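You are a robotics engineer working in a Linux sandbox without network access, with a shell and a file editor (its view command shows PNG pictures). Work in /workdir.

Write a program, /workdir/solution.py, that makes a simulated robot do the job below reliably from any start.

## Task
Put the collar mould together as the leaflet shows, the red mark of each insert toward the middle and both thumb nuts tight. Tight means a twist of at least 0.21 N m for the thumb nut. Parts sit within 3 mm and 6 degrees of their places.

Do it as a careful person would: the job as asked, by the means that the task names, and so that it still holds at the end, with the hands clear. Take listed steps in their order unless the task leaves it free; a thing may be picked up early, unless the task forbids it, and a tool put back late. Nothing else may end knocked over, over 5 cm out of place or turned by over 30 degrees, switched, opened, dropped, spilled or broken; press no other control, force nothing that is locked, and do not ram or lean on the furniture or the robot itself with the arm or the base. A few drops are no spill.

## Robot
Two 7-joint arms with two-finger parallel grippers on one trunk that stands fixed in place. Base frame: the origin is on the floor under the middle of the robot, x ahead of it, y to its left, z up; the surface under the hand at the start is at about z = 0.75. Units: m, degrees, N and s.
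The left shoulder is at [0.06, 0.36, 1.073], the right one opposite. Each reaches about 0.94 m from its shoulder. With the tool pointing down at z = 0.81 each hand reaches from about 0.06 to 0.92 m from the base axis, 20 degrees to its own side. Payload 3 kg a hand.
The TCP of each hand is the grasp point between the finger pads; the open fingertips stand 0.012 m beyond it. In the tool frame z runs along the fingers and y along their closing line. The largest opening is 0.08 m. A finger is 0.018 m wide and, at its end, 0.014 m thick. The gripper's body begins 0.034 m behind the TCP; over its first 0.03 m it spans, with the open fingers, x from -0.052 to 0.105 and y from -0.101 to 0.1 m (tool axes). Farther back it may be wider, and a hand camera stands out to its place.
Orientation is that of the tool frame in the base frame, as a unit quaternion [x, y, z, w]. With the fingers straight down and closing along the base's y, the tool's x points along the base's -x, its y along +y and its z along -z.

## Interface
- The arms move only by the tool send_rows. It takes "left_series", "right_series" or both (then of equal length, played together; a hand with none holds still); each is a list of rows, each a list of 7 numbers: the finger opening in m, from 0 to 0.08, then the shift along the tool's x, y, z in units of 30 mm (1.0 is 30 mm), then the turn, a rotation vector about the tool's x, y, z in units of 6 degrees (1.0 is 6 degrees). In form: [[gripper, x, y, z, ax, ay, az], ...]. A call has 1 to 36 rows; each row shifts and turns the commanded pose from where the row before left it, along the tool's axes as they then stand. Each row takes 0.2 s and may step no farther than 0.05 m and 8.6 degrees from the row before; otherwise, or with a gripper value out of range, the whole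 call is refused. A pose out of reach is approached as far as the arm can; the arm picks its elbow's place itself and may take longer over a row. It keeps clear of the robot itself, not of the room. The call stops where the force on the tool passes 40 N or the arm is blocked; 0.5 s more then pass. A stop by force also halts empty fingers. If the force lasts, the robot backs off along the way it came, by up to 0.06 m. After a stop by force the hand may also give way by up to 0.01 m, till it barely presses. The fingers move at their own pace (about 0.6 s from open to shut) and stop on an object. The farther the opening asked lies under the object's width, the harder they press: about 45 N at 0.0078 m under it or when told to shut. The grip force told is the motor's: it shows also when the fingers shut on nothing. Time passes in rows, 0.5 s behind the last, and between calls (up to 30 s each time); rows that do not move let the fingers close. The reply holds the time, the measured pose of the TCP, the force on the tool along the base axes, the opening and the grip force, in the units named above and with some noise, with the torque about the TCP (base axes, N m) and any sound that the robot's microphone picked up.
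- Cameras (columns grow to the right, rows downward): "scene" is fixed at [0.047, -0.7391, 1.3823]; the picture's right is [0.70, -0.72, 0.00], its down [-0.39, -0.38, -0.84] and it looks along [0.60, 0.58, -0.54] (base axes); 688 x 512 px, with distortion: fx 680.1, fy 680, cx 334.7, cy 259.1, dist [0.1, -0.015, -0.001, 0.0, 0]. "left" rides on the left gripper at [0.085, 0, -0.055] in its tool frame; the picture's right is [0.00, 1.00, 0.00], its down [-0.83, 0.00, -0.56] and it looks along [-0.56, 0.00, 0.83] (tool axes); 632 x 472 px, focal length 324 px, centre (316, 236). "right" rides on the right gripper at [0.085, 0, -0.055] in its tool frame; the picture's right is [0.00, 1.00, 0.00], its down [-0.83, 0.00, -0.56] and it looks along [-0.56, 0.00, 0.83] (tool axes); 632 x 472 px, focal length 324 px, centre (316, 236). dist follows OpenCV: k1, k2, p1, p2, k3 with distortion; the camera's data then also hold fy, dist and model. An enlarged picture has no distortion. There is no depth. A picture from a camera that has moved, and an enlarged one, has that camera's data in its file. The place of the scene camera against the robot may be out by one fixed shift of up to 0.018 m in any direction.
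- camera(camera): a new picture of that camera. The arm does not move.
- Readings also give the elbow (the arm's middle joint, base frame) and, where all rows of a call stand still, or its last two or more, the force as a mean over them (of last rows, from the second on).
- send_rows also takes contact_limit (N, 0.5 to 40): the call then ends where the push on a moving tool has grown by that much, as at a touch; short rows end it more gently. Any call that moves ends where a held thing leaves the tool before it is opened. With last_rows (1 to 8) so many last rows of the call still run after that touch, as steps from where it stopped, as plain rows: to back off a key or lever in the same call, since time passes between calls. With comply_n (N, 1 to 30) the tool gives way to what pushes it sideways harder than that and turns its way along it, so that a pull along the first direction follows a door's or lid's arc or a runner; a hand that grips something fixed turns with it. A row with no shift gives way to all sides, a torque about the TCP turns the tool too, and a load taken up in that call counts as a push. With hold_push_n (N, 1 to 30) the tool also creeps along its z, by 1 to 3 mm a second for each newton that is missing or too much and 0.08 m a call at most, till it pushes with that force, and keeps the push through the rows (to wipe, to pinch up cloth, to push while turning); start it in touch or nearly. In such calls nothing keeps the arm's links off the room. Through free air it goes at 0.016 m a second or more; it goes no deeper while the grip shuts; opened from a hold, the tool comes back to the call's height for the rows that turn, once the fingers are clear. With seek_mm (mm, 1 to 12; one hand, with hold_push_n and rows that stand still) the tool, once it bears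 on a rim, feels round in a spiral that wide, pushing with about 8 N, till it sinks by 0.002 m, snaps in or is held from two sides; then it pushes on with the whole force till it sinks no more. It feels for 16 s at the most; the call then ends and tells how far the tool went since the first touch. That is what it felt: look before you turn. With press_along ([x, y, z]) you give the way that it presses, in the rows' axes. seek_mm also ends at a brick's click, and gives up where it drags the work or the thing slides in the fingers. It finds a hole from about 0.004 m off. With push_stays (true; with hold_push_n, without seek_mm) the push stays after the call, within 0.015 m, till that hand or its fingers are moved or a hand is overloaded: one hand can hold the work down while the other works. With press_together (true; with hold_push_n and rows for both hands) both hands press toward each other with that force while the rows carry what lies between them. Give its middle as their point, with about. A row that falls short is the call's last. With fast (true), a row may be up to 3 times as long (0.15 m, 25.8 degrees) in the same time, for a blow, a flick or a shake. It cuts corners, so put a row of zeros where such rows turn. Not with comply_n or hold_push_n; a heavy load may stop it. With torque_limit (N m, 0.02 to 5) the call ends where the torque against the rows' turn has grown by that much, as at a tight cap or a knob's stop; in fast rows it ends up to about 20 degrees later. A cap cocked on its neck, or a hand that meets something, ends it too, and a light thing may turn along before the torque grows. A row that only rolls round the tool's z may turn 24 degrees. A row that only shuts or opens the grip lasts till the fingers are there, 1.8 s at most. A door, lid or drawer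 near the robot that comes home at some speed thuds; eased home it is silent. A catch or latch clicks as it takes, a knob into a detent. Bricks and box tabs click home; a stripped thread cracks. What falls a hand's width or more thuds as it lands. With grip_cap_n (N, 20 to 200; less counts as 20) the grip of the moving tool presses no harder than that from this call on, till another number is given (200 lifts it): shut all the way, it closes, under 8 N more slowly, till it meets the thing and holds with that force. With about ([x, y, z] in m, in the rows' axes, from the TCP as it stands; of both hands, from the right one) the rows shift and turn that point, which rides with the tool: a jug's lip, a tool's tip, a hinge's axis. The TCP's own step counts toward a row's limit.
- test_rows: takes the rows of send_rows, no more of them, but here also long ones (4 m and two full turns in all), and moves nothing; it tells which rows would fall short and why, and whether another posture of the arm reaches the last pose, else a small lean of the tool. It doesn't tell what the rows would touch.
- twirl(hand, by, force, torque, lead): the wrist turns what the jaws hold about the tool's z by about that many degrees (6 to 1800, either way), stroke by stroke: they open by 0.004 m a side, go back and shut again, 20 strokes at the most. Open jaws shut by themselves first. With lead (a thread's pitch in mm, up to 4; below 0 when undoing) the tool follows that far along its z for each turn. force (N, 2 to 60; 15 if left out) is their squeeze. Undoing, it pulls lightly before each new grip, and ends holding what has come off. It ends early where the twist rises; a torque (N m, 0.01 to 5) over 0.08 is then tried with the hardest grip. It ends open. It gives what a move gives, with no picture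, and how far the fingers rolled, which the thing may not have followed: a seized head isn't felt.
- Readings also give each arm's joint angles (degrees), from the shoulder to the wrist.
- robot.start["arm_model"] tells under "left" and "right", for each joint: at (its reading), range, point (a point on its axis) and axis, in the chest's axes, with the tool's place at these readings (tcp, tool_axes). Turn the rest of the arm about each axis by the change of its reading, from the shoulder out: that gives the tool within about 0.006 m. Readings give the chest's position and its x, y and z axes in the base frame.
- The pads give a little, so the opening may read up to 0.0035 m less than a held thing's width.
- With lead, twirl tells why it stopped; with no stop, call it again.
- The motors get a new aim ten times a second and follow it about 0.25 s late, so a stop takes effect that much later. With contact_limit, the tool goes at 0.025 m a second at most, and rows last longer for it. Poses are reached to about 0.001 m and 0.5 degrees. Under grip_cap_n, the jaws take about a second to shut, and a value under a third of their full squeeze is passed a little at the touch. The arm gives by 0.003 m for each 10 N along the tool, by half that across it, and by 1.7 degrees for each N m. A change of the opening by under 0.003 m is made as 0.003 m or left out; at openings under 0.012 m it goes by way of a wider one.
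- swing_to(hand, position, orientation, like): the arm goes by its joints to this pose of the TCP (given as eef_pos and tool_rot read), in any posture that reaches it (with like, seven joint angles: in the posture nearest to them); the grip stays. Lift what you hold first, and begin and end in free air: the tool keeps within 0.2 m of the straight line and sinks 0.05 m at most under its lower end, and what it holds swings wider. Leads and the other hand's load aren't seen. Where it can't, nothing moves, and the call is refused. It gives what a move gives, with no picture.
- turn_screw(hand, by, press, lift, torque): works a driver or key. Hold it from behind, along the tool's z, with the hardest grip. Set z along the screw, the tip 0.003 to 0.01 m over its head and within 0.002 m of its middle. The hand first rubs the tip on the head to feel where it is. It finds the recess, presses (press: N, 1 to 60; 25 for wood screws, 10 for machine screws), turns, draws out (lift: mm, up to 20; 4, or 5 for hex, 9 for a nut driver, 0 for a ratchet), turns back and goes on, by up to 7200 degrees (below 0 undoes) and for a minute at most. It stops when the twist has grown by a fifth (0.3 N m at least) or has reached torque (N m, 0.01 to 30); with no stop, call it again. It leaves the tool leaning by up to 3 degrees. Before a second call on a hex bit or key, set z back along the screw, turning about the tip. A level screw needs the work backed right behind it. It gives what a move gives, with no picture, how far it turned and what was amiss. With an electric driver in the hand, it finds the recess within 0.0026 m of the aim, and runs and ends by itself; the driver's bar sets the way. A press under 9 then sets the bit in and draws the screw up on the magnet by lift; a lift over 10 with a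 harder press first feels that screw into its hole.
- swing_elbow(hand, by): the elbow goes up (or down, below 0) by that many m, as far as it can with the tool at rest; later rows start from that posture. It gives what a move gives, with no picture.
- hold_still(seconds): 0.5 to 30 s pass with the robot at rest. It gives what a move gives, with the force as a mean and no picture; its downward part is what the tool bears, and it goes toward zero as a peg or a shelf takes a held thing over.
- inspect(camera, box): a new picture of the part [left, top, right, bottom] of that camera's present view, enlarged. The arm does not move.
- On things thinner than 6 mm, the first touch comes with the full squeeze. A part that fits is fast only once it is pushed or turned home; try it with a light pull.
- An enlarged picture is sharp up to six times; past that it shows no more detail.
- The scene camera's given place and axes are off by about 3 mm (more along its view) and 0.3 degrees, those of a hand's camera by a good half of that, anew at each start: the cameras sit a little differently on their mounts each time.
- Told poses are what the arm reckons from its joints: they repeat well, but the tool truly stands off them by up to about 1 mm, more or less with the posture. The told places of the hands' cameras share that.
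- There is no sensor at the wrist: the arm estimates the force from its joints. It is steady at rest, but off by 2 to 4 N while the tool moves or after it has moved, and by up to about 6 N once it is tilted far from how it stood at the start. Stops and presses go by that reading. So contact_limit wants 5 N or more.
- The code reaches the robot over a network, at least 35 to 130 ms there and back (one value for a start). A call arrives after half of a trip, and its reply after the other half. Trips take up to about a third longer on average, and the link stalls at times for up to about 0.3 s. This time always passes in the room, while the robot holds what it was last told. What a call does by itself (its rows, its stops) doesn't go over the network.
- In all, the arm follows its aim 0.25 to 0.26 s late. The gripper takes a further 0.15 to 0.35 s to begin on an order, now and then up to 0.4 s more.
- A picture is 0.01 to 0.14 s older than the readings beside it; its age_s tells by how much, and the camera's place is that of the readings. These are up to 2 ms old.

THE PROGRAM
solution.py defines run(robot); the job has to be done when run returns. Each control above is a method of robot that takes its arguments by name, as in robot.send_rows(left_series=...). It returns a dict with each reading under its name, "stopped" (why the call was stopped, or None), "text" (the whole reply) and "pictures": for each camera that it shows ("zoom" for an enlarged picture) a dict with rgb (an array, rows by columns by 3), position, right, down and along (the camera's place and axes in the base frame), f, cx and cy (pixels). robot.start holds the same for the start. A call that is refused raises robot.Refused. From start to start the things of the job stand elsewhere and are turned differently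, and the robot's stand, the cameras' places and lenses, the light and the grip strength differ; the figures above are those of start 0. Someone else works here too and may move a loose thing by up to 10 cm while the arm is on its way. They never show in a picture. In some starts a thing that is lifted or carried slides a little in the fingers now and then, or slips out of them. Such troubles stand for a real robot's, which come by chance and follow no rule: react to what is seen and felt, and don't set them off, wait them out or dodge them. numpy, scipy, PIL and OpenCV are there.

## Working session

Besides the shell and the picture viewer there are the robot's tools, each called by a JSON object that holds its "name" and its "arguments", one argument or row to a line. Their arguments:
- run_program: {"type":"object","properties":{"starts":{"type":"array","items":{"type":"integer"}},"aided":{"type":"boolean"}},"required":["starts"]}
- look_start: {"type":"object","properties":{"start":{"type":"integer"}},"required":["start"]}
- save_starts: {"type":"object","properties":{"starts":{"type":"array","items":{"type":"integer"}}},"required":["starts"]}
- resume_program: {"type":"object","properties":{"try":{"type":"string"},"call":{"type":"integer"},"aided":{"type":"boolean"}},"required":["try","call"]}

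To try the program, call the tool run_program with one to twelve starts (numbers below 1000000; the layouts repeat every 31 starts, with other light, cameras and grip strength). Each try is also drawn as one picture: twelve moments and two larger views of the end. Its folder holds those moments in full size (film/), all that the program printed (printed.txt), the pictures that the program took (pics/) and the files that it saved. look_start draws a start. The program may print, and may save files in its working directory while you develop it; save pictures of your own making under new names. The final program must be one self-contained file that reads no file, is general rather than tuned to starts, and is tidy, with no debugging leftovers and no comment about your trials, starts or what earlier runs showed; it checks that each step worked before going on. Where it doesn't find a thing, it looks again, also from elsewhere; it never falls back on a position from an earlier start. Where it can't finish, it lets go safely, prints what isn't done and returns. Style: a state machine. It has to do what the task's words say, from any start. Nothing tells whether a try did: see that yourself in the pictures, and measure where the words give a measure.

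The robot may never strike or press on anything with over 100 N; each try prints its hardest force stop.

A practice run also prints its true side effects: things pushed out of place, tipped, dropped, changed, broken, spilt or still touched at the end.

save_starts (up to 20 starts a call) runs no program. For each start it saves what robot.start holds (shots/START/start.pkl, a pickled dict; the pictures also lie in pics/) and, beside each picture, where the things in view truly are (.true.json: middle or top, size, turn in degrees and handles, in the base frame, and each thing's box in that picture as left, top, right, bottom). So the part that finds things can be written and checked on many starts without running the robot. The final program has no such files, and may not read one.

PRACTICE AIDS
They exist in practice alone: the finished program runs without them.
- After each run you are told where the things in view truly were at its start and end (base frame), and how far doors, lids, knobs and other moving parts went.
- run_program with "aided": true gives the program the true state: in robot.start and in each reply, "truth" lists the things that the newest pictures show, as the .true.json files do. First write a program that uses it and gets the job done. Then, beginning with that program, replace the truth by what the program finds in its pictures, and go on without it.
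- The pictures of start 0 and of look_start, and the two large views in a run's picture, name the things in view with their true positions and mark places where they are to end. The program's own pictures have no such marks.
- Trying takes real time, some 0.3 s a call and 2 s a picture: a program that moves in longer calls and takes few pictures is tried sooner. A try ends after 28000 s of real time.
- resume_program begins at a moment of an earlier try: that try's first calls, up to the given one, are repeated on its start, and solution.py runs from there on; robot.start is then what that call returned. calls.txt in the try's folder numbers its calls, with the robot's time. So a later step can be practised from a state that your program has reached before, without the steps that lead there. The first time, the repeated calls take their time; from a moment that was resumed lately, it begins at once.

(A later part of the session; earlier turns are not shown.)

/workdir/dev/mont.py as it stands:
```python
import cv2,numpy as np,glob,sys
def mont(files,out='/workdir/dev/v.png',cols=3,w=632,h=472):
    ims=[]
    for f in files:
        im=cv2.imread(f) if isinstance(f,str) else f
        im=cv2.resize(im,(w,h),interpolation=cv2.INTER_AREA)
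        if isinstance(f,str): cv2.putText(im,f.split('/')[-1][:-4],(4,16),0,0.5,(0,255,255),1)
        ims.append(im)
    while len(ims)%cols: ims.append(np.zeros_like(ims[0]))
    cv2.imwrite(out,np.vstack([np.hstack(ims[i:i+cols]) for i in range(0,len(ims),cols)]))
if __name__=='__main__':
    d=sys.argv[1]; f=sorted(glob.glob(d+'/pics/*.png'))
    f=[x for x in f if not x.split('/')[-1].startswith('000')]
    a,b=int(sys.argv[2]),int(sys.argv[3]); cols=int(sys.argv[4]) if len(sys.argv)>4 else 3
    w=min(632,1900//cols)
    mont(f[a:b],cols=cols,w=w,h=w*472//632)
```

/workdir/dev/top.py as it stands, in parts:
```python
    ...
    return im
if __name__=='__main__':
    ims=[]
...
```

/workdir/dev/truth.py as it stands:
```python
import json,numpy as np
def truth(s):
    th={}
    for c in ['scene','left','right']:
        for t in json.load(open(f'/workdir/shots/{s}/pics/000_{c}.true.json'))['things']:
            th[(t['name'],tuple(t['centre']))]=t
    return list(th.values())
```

View /workdir/dev/v.png

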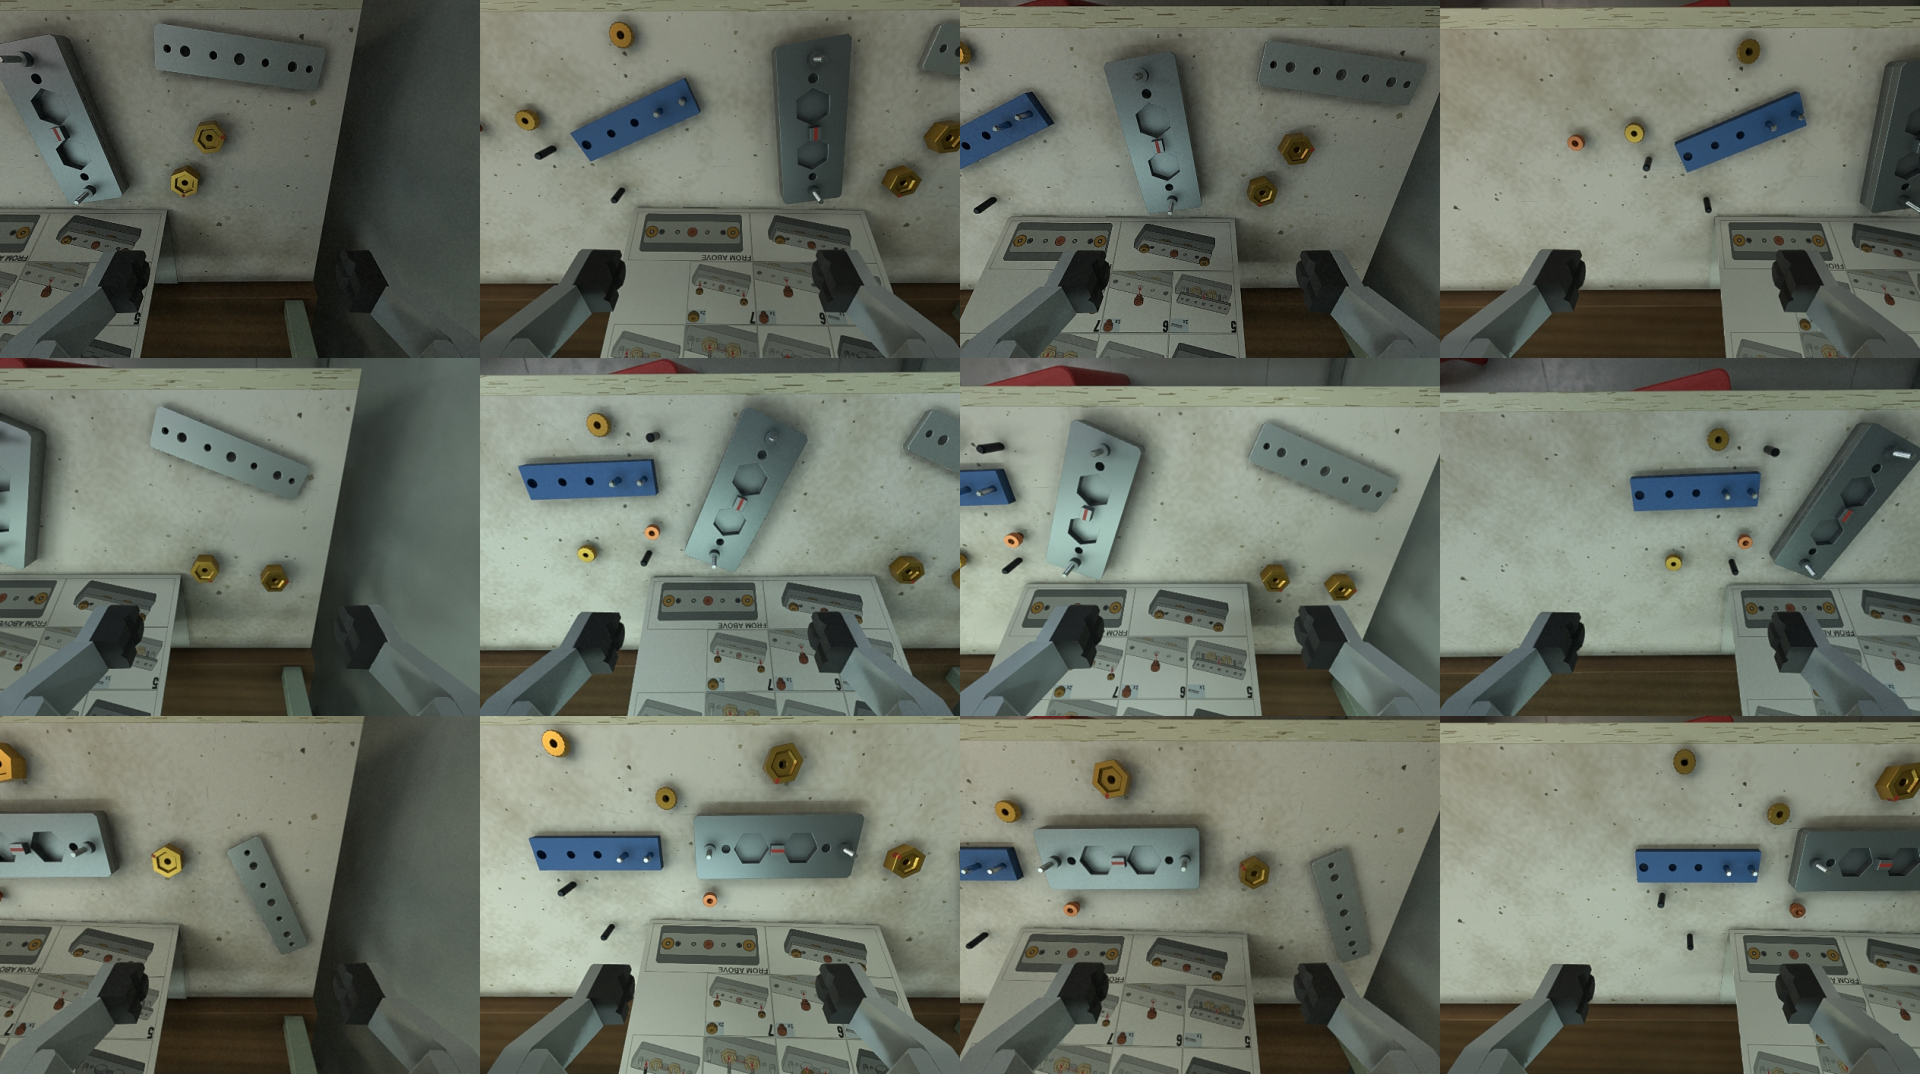

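```bash
cd /workdir/dev; python3 -c "
import pickle
t=pickle.load(open('table.pkl','rb')); print(type(t)); print(t)
from truth import *
for x in truth(1): print(x)
" | cut -c1-900; python3 -c "import matplotlib; print(matplotlib.__version__)"
```

```text
<class 'dict'>
{0: (np.float64(0.9660000000000007), np.float64(0.400000000000001)), 1: (np.float64(1.108000000000001), np.float64(0.398000000000001)), 2: (np.float64(1.016000000000001), np.float64(0.45200000000000107)), 3: (np.float64(1.016000000000001), np.float64(0.40800000000000103)), 4: (np.float64(0.7580000000000006), np.float64(0.4940000000000011)), 5: (np.float64(0.9660000000000007), np.float64(0.44600000000000106)), 6: (np.float64(1.062000000000001), np.float64(0.45000000000000107)), 7: (np.float64(1.016000000000001), np.float64(0.5520000000000012)), 8: (np.float64(1.110000000000001), np.float64(0.45200000000000107)), 9: (np.float64(0.6480000000000005), np.float64(0.5960000000000012)), 10: (np.float64(1.116000000000001), np.float64(0.5500000000000012)), 11: (np.float64(1.122000000000001), np.float64(0.5500000000000012)), 12: (np.float64(1.018000000000001), np.float64(0.5940000000000012)), 13: (
{'name': 'mould base', 'centre': [0.757, -0.129, 0.785], 'size': [0.24, 0.096, 0.07], 'yaw': -24.0, 'tilt': 0, 'foot_top_z': [0.75, 0.82], 'box': [391, 246, 529, 375]}
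{'name': 'cavity insert', 'centre': [0.893, 0.178, 0.763], 'size': [0.051, 0.044, 0.026], 'yaw': 28.0, 'tilt': 0, 'foot_top_z': [0.75, 0.776], 'box': [578, 348, 613, 373]}
{'name': 'core pin', 'centre': [0.725, -0.272, 0.774], 'size': [0.009, 0.009, 0.041], 'yaw': -88.0, 'tilt': 0, 'foot_top_z': [0.754, 0.795], 'box': [367, 297, 375, 314]}
{'name': 'guide pin', 'centre': [0.666, -0.25, 0.77], 'size': [0.012, 0.012, 0.041], 'yaw': 82.0, 'tilt': 0, 'foot_top_z': [0.75, 0.791], 'box': [382, 263, 394, 285]}
{'name': 'cavity insert', 'centre': [0.914, 0.303, 0.763], 'size': [0.051, 0.044, 0.026], 'yaw': 92.0, 'tilt': 0, 'foot_top_z': [0.75, 0.776]}
{'name': 'core pin', 'centre': [0.726, -0.311, 0.774], 'size': [0.009, 0.009, 0.041], 'yaw': -88.0, 'tilt': 0, 'foot_top_z': [0.754, 0.795], 'box': [343, 298, 350, 314]}
{'name': 'guide pin', 'centre': [0.86, -0.286, 0.77], 'size': [0.012, 0.012, 0.041], 'yaw': 148.0, 'tilt': 0, 'foot_top_z': [0.75, 0.791], 'box': [351, 343, 360, 365]}
{'name': 'cover plate', 'centre': [0.7, 0.228, 0.756], 'size': [0.23, 0.056, 0.012], 'yaw': -111.0, 'tilt': 0, 'foot_top_z': [0.75, 0.762], 'box': [612, 255, 632, 284]}
{'name': 'sprue bush', 'centre': [0.812, -0.27, 0.761], 'size': [0.024, 0.024, 0.023], 'yaw': 1.0, 'tilt': 0, 'foot_top_z': [0.75, 0.773], 'box': [359, 325, 373, 342]}
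{'name': 'thumb nut', 'centre': [0.651, -0.325, 0.759], 'size': [0.031, 0.031, 0.018], 'yaw': 162.0, 'tilt': 0, 'foot_top_z': [0.75, 0.768], 'box': [328, 252, 349, 272]}
{'name': 'thumb nut', 'centre': [0.856, -0.391, 0.759], 'size': [0.031, 0.031, 0.018], 'yaw': 17.0, 'tilt': 0, 'foot_top_z': [0.75, 0.768], 'box': [290, 340, 307, 355]}
{'name': 'pin block', 'centre': [0.727, -0.356, 0.758], 'size': [0.196, 0.052, 0.017], 'yaw': -88.0, 'tilt': 0, 'foot_top_z': [0.75, 0.767], 'box': [256, 280, 379, 313]}Traceback (most recent call last):
  File "<string>", line 1, in <module>
    import matplotlib; print(matplotlib.__version__)
    ^^^^^^^^^^^^^^^^^
ModuleNotFoundError: No module named 'matplotlib'
```

```bash
cd /workdir/dev; cat > plot.py <<'E'
import cv2,numpy as np,pickle,sys
from truth import truth
S=420
def px(x,y): return (int((.65-y)*S),int((1.15-x)*S))
def box(im,c,sz,yaw,col,th=1):
    a=np.radians(yaw); e=np.array([np.cos(a),np.sin(a)]); n=np.array([-e[1],e[0]])
    P=[np.array(c[:2])+e*sz[0]/2*i+n*sz[1]/2*j for i,j in((1,1),(1,-1),(-1,-1),(-1,1))]
    cv2.polylines(im,[np.array([px(*p) for p in P])],True,col,th)
def draw(T,s,tb=None):
    im=np.full((int(.9*S),int(1.3*S),3),255,np.uint8)
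    for sy in(.36,-.36):
        cv2.circle(im,px(.06,sy),int(.78*S),(180,220,180),1)
    for t in T:
        n=t['name']; c=t['centre']
        col={'mould base':(0,0,0),'cavity insert':(0,150,220),'core pin':(200,0,200),'guide pin':(0,0,0),'cover plate':(130,130,130),'sprue bush':(0,0,255),'thumb nut':(0,180,0),'pin block':(255,0,0),'leaflet':(200,200,0)}.get(n,(0,0,200))
        if t['size'][0]<.06: cv2.circle(im,px(*c[:2]),int(max(2,t['size'][0]/2*S)),col,-1)
        else: box(im,c,t['size'],t['yaw'],col,2 if n=='mould base' else 1)
    if tb is not None:
        cv2.line(im,px(tb[0],tb[1]),px(tb[0],-.65),(0,0,160)); cv2.line(im,px(tb[0],tb[1]),px(tb[0]+.524,tb[1]),(0,0,160))
    cv2.putText(im,str(s),(4,18),0,.6,(0,0,0),2); cv2.rectangle(im,(0,0),im.shape[1::-1],(0,0,0))
    return im
if __name__=='__main__':
    tb=pickle.load(open('table.pkl','rb'))
    L=list(map(int,sys.argv[1:])); ims=[draw(truth(s),s,(tb[s][0]-.524,tb[s][1])) for s in L]
    while len(ims)%4: ims.append(ims[0]*0)
    cv2.imwrite('v.png',np.vstack([np.hstack(ims[i:i+4]) for i in range(0,len(ims),4)]))
E
python3 plot.py 1 6 8 9 10 11 12 13 16 17 18 21 22 25 27 28 29 19 24 26; python3 -c "
from truth import *
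print([t for t in truth(1) if t['name']=='leaflet'])
for s in range(31): print(s,len(truth(s)),end='; ')"
```

```text
[]
0 13; 1 12; 2 13; 3 12; 4 12; 5 13; 6 12; 7 12; 8 12; 9 12; 10 11; 11 12; 12 12; 13 13; 14 13; 15 13; 16 12; 17 13; 18 13; 19 12; 20 13; 21 12; 22 12; 23 13; 24 12; 25 12; 26 13; 27 13; 28 12; 29 12; 30 13; 
```

View /workdir/dev/v.png

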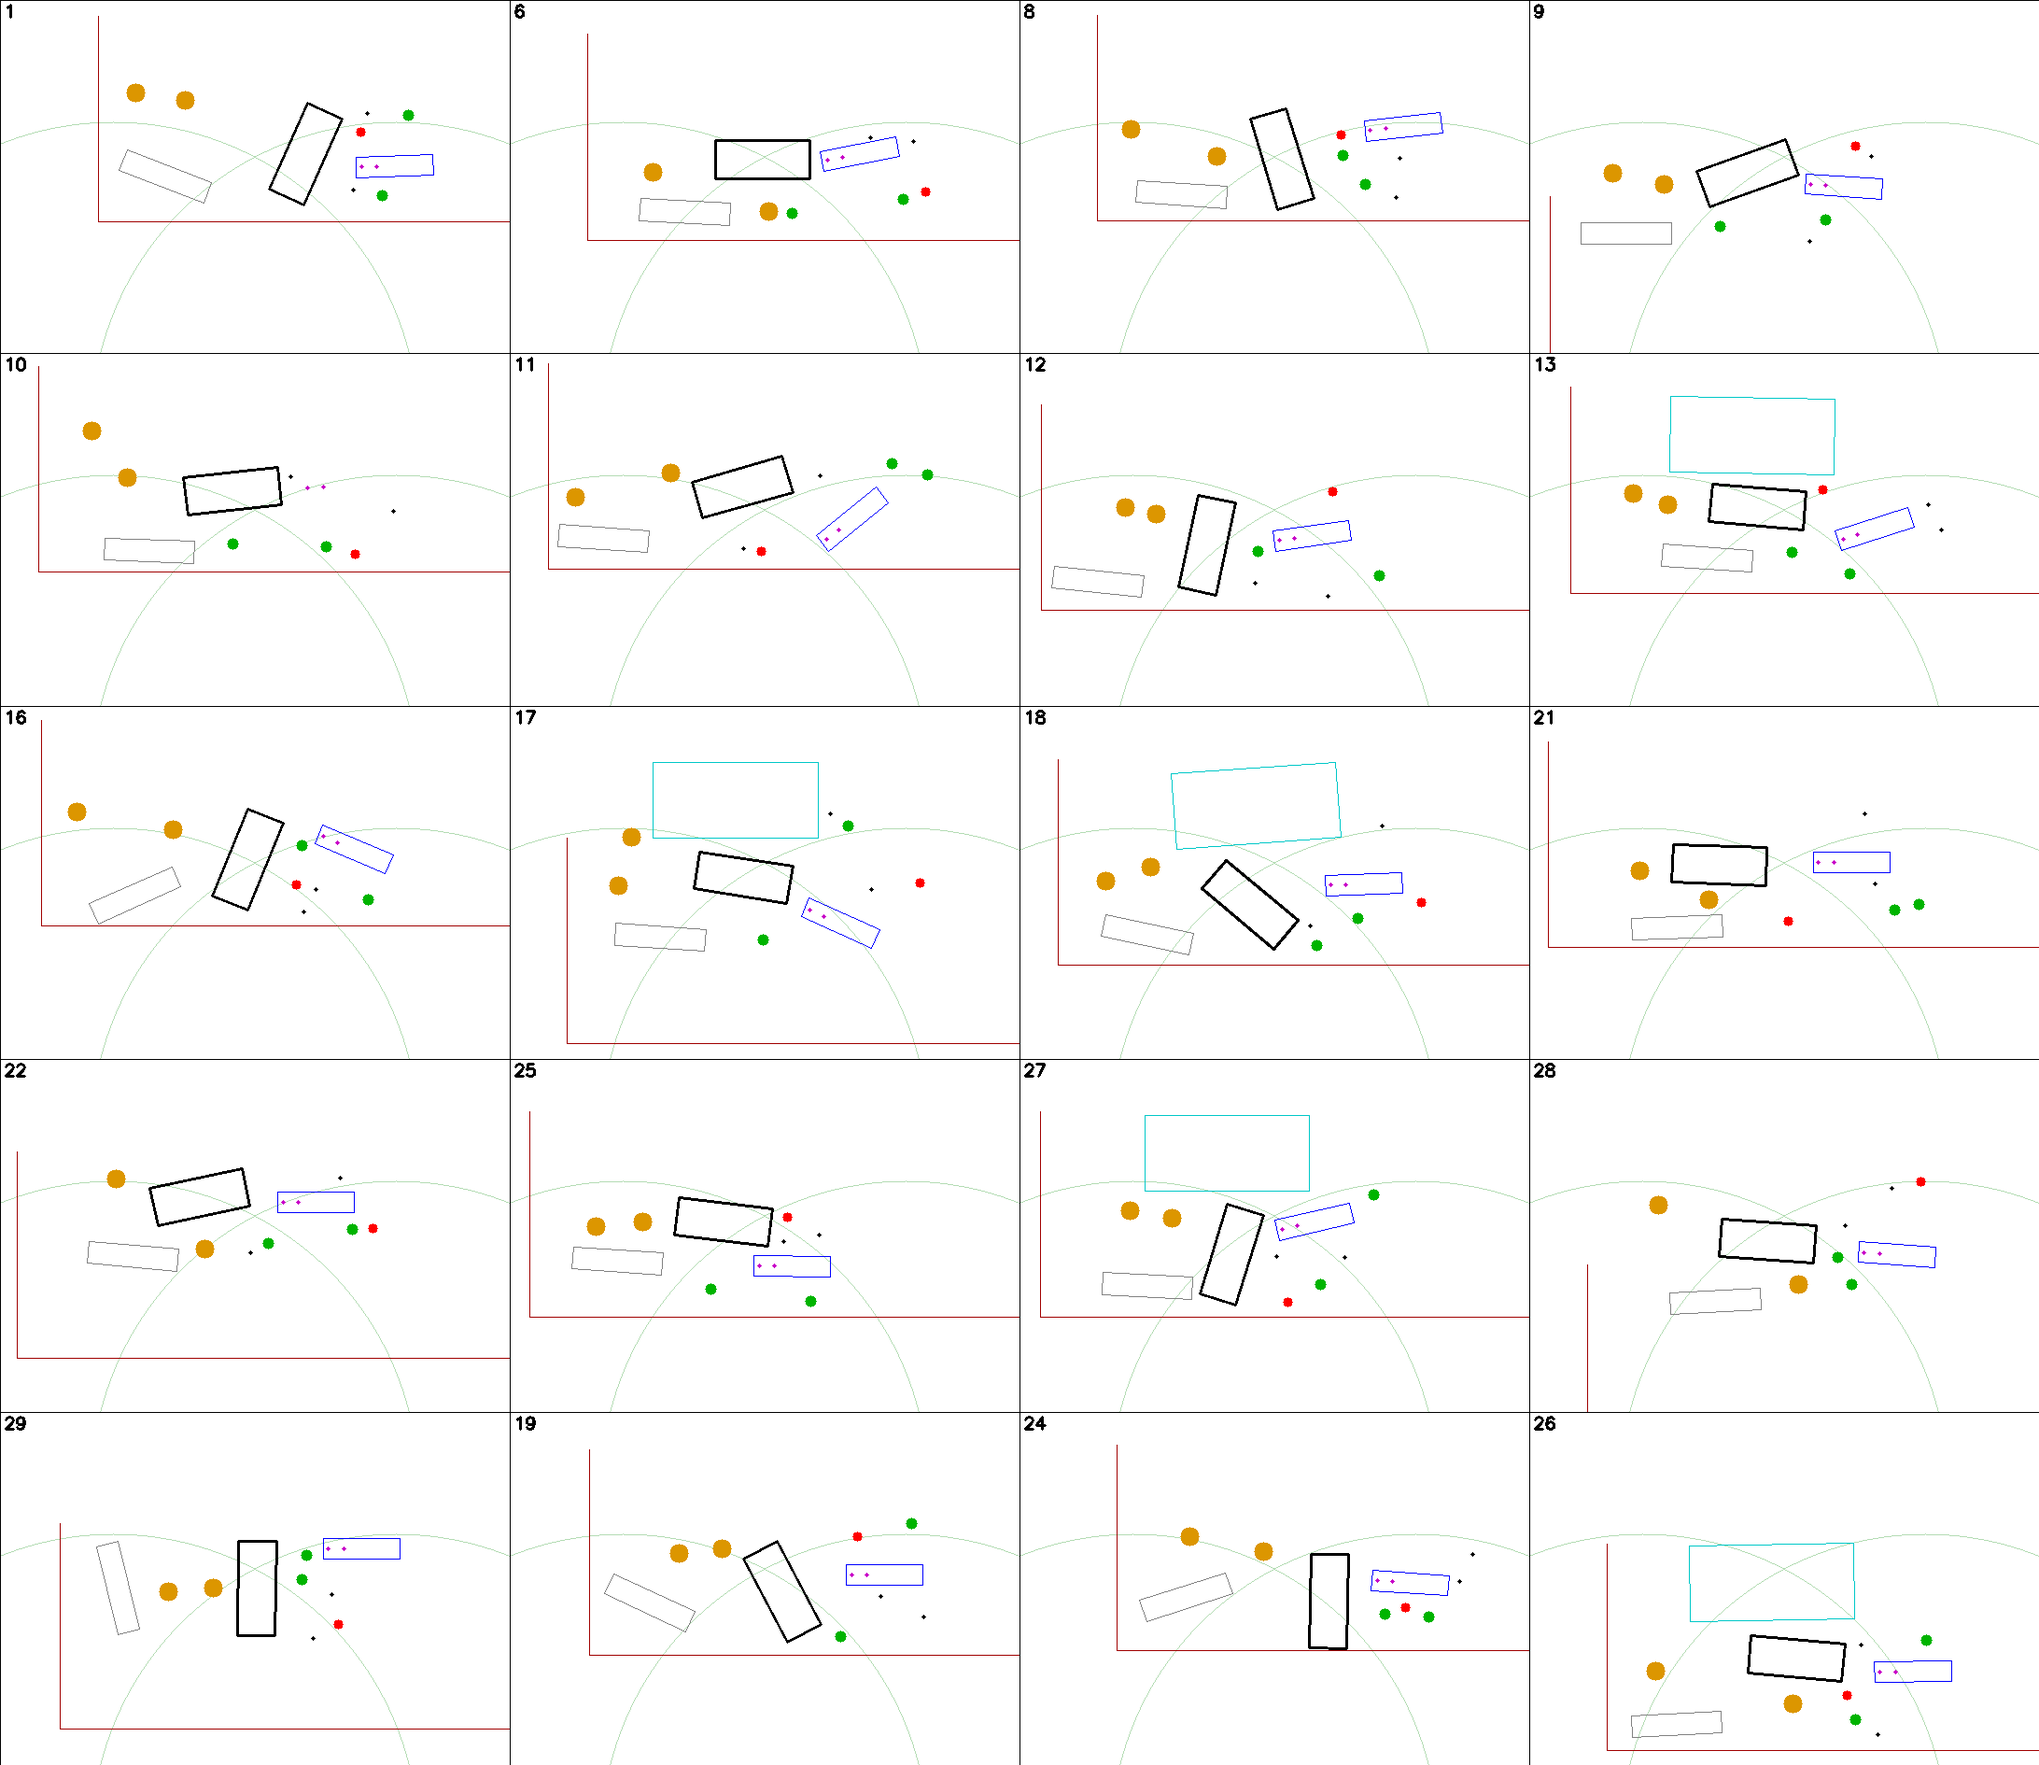

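```bash
cd /workdir/dev; python3 -c "
from mont import *
import pickle
S=pickle.load(open('../runs/008_start0/sh.pkl','rb'))
print([(i,t[0]) for i,t in enumerate(S)])
ims=[cv2.putText(S[i][1]['rgb'][:,:,::-1].copy(),str(i)+S[i][0],(4,16),0,.6,(0,255,255),1) for i in (0,2,3,12,14,15,24,26,27,36,39,45)]
mont(ims,cols=3,w=632,h=472)
"
```

```text
[(0, 'insert before'), (1, 'insert around'), (2, 'insert held'), (3, 'insert hover'), (4, 'insert hover'), (5, 'insert down'), (6, 'insert before'), (7, 'insert around'), (8, 'insert held'), (9, 'insert hover'), (10, 'insert hover'), (11, 'insert down'), (12, 'core before'), (13, 'core around'), (14, 'core held'), (15, 'core hover'), (16, 'core hover'), (17, 'core down'), (18, 'core before'), (19, 'core around'), (20, 'core held'), (21, 'core hover'), (22, 'core hover'), (23, 'core down'), (24, 'guide before'), (25, 'guide around'), (26, 'guide held'), (27, 'guide hover'), (28, 'guide hover'), (29, 'guide down'), (30, 'guide before'), (31, 'guide around'), (32, 'guide held'), (33, 'guide hover'), (34, 'guide hover'), (35, 'guide down'), (36, 'plate before'), (37, 'plate around'), (38, 'plate held'), (39, 'plate hover'), (40, 'plate hover'), (41, 'plate down'), (42, 'bush before'), (43, 'bush around'), (44, 'bush held'), (45, 'bush hover'), (46, 'bush hover'), (47, 'bush down'), (48, 'nut before'), (49, 'nut around'), (50, 'nut held'), (51, 'nut hover'), (52, 'nut hover'), (53, 'nut down'), (54, 'twirled'), (55, 'twirled'), (56, 'twirled'), (57, 'nut before'), (58, 'nut around'), (59, 'nut held'), (60, 'nut hover'), (61, 'nut hover'), (62, 'nut down'), (63, 'twirled'), (64, 'twirled'), (65, 'twirled'), (66, 'twirled'), (67, 'end')]
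```

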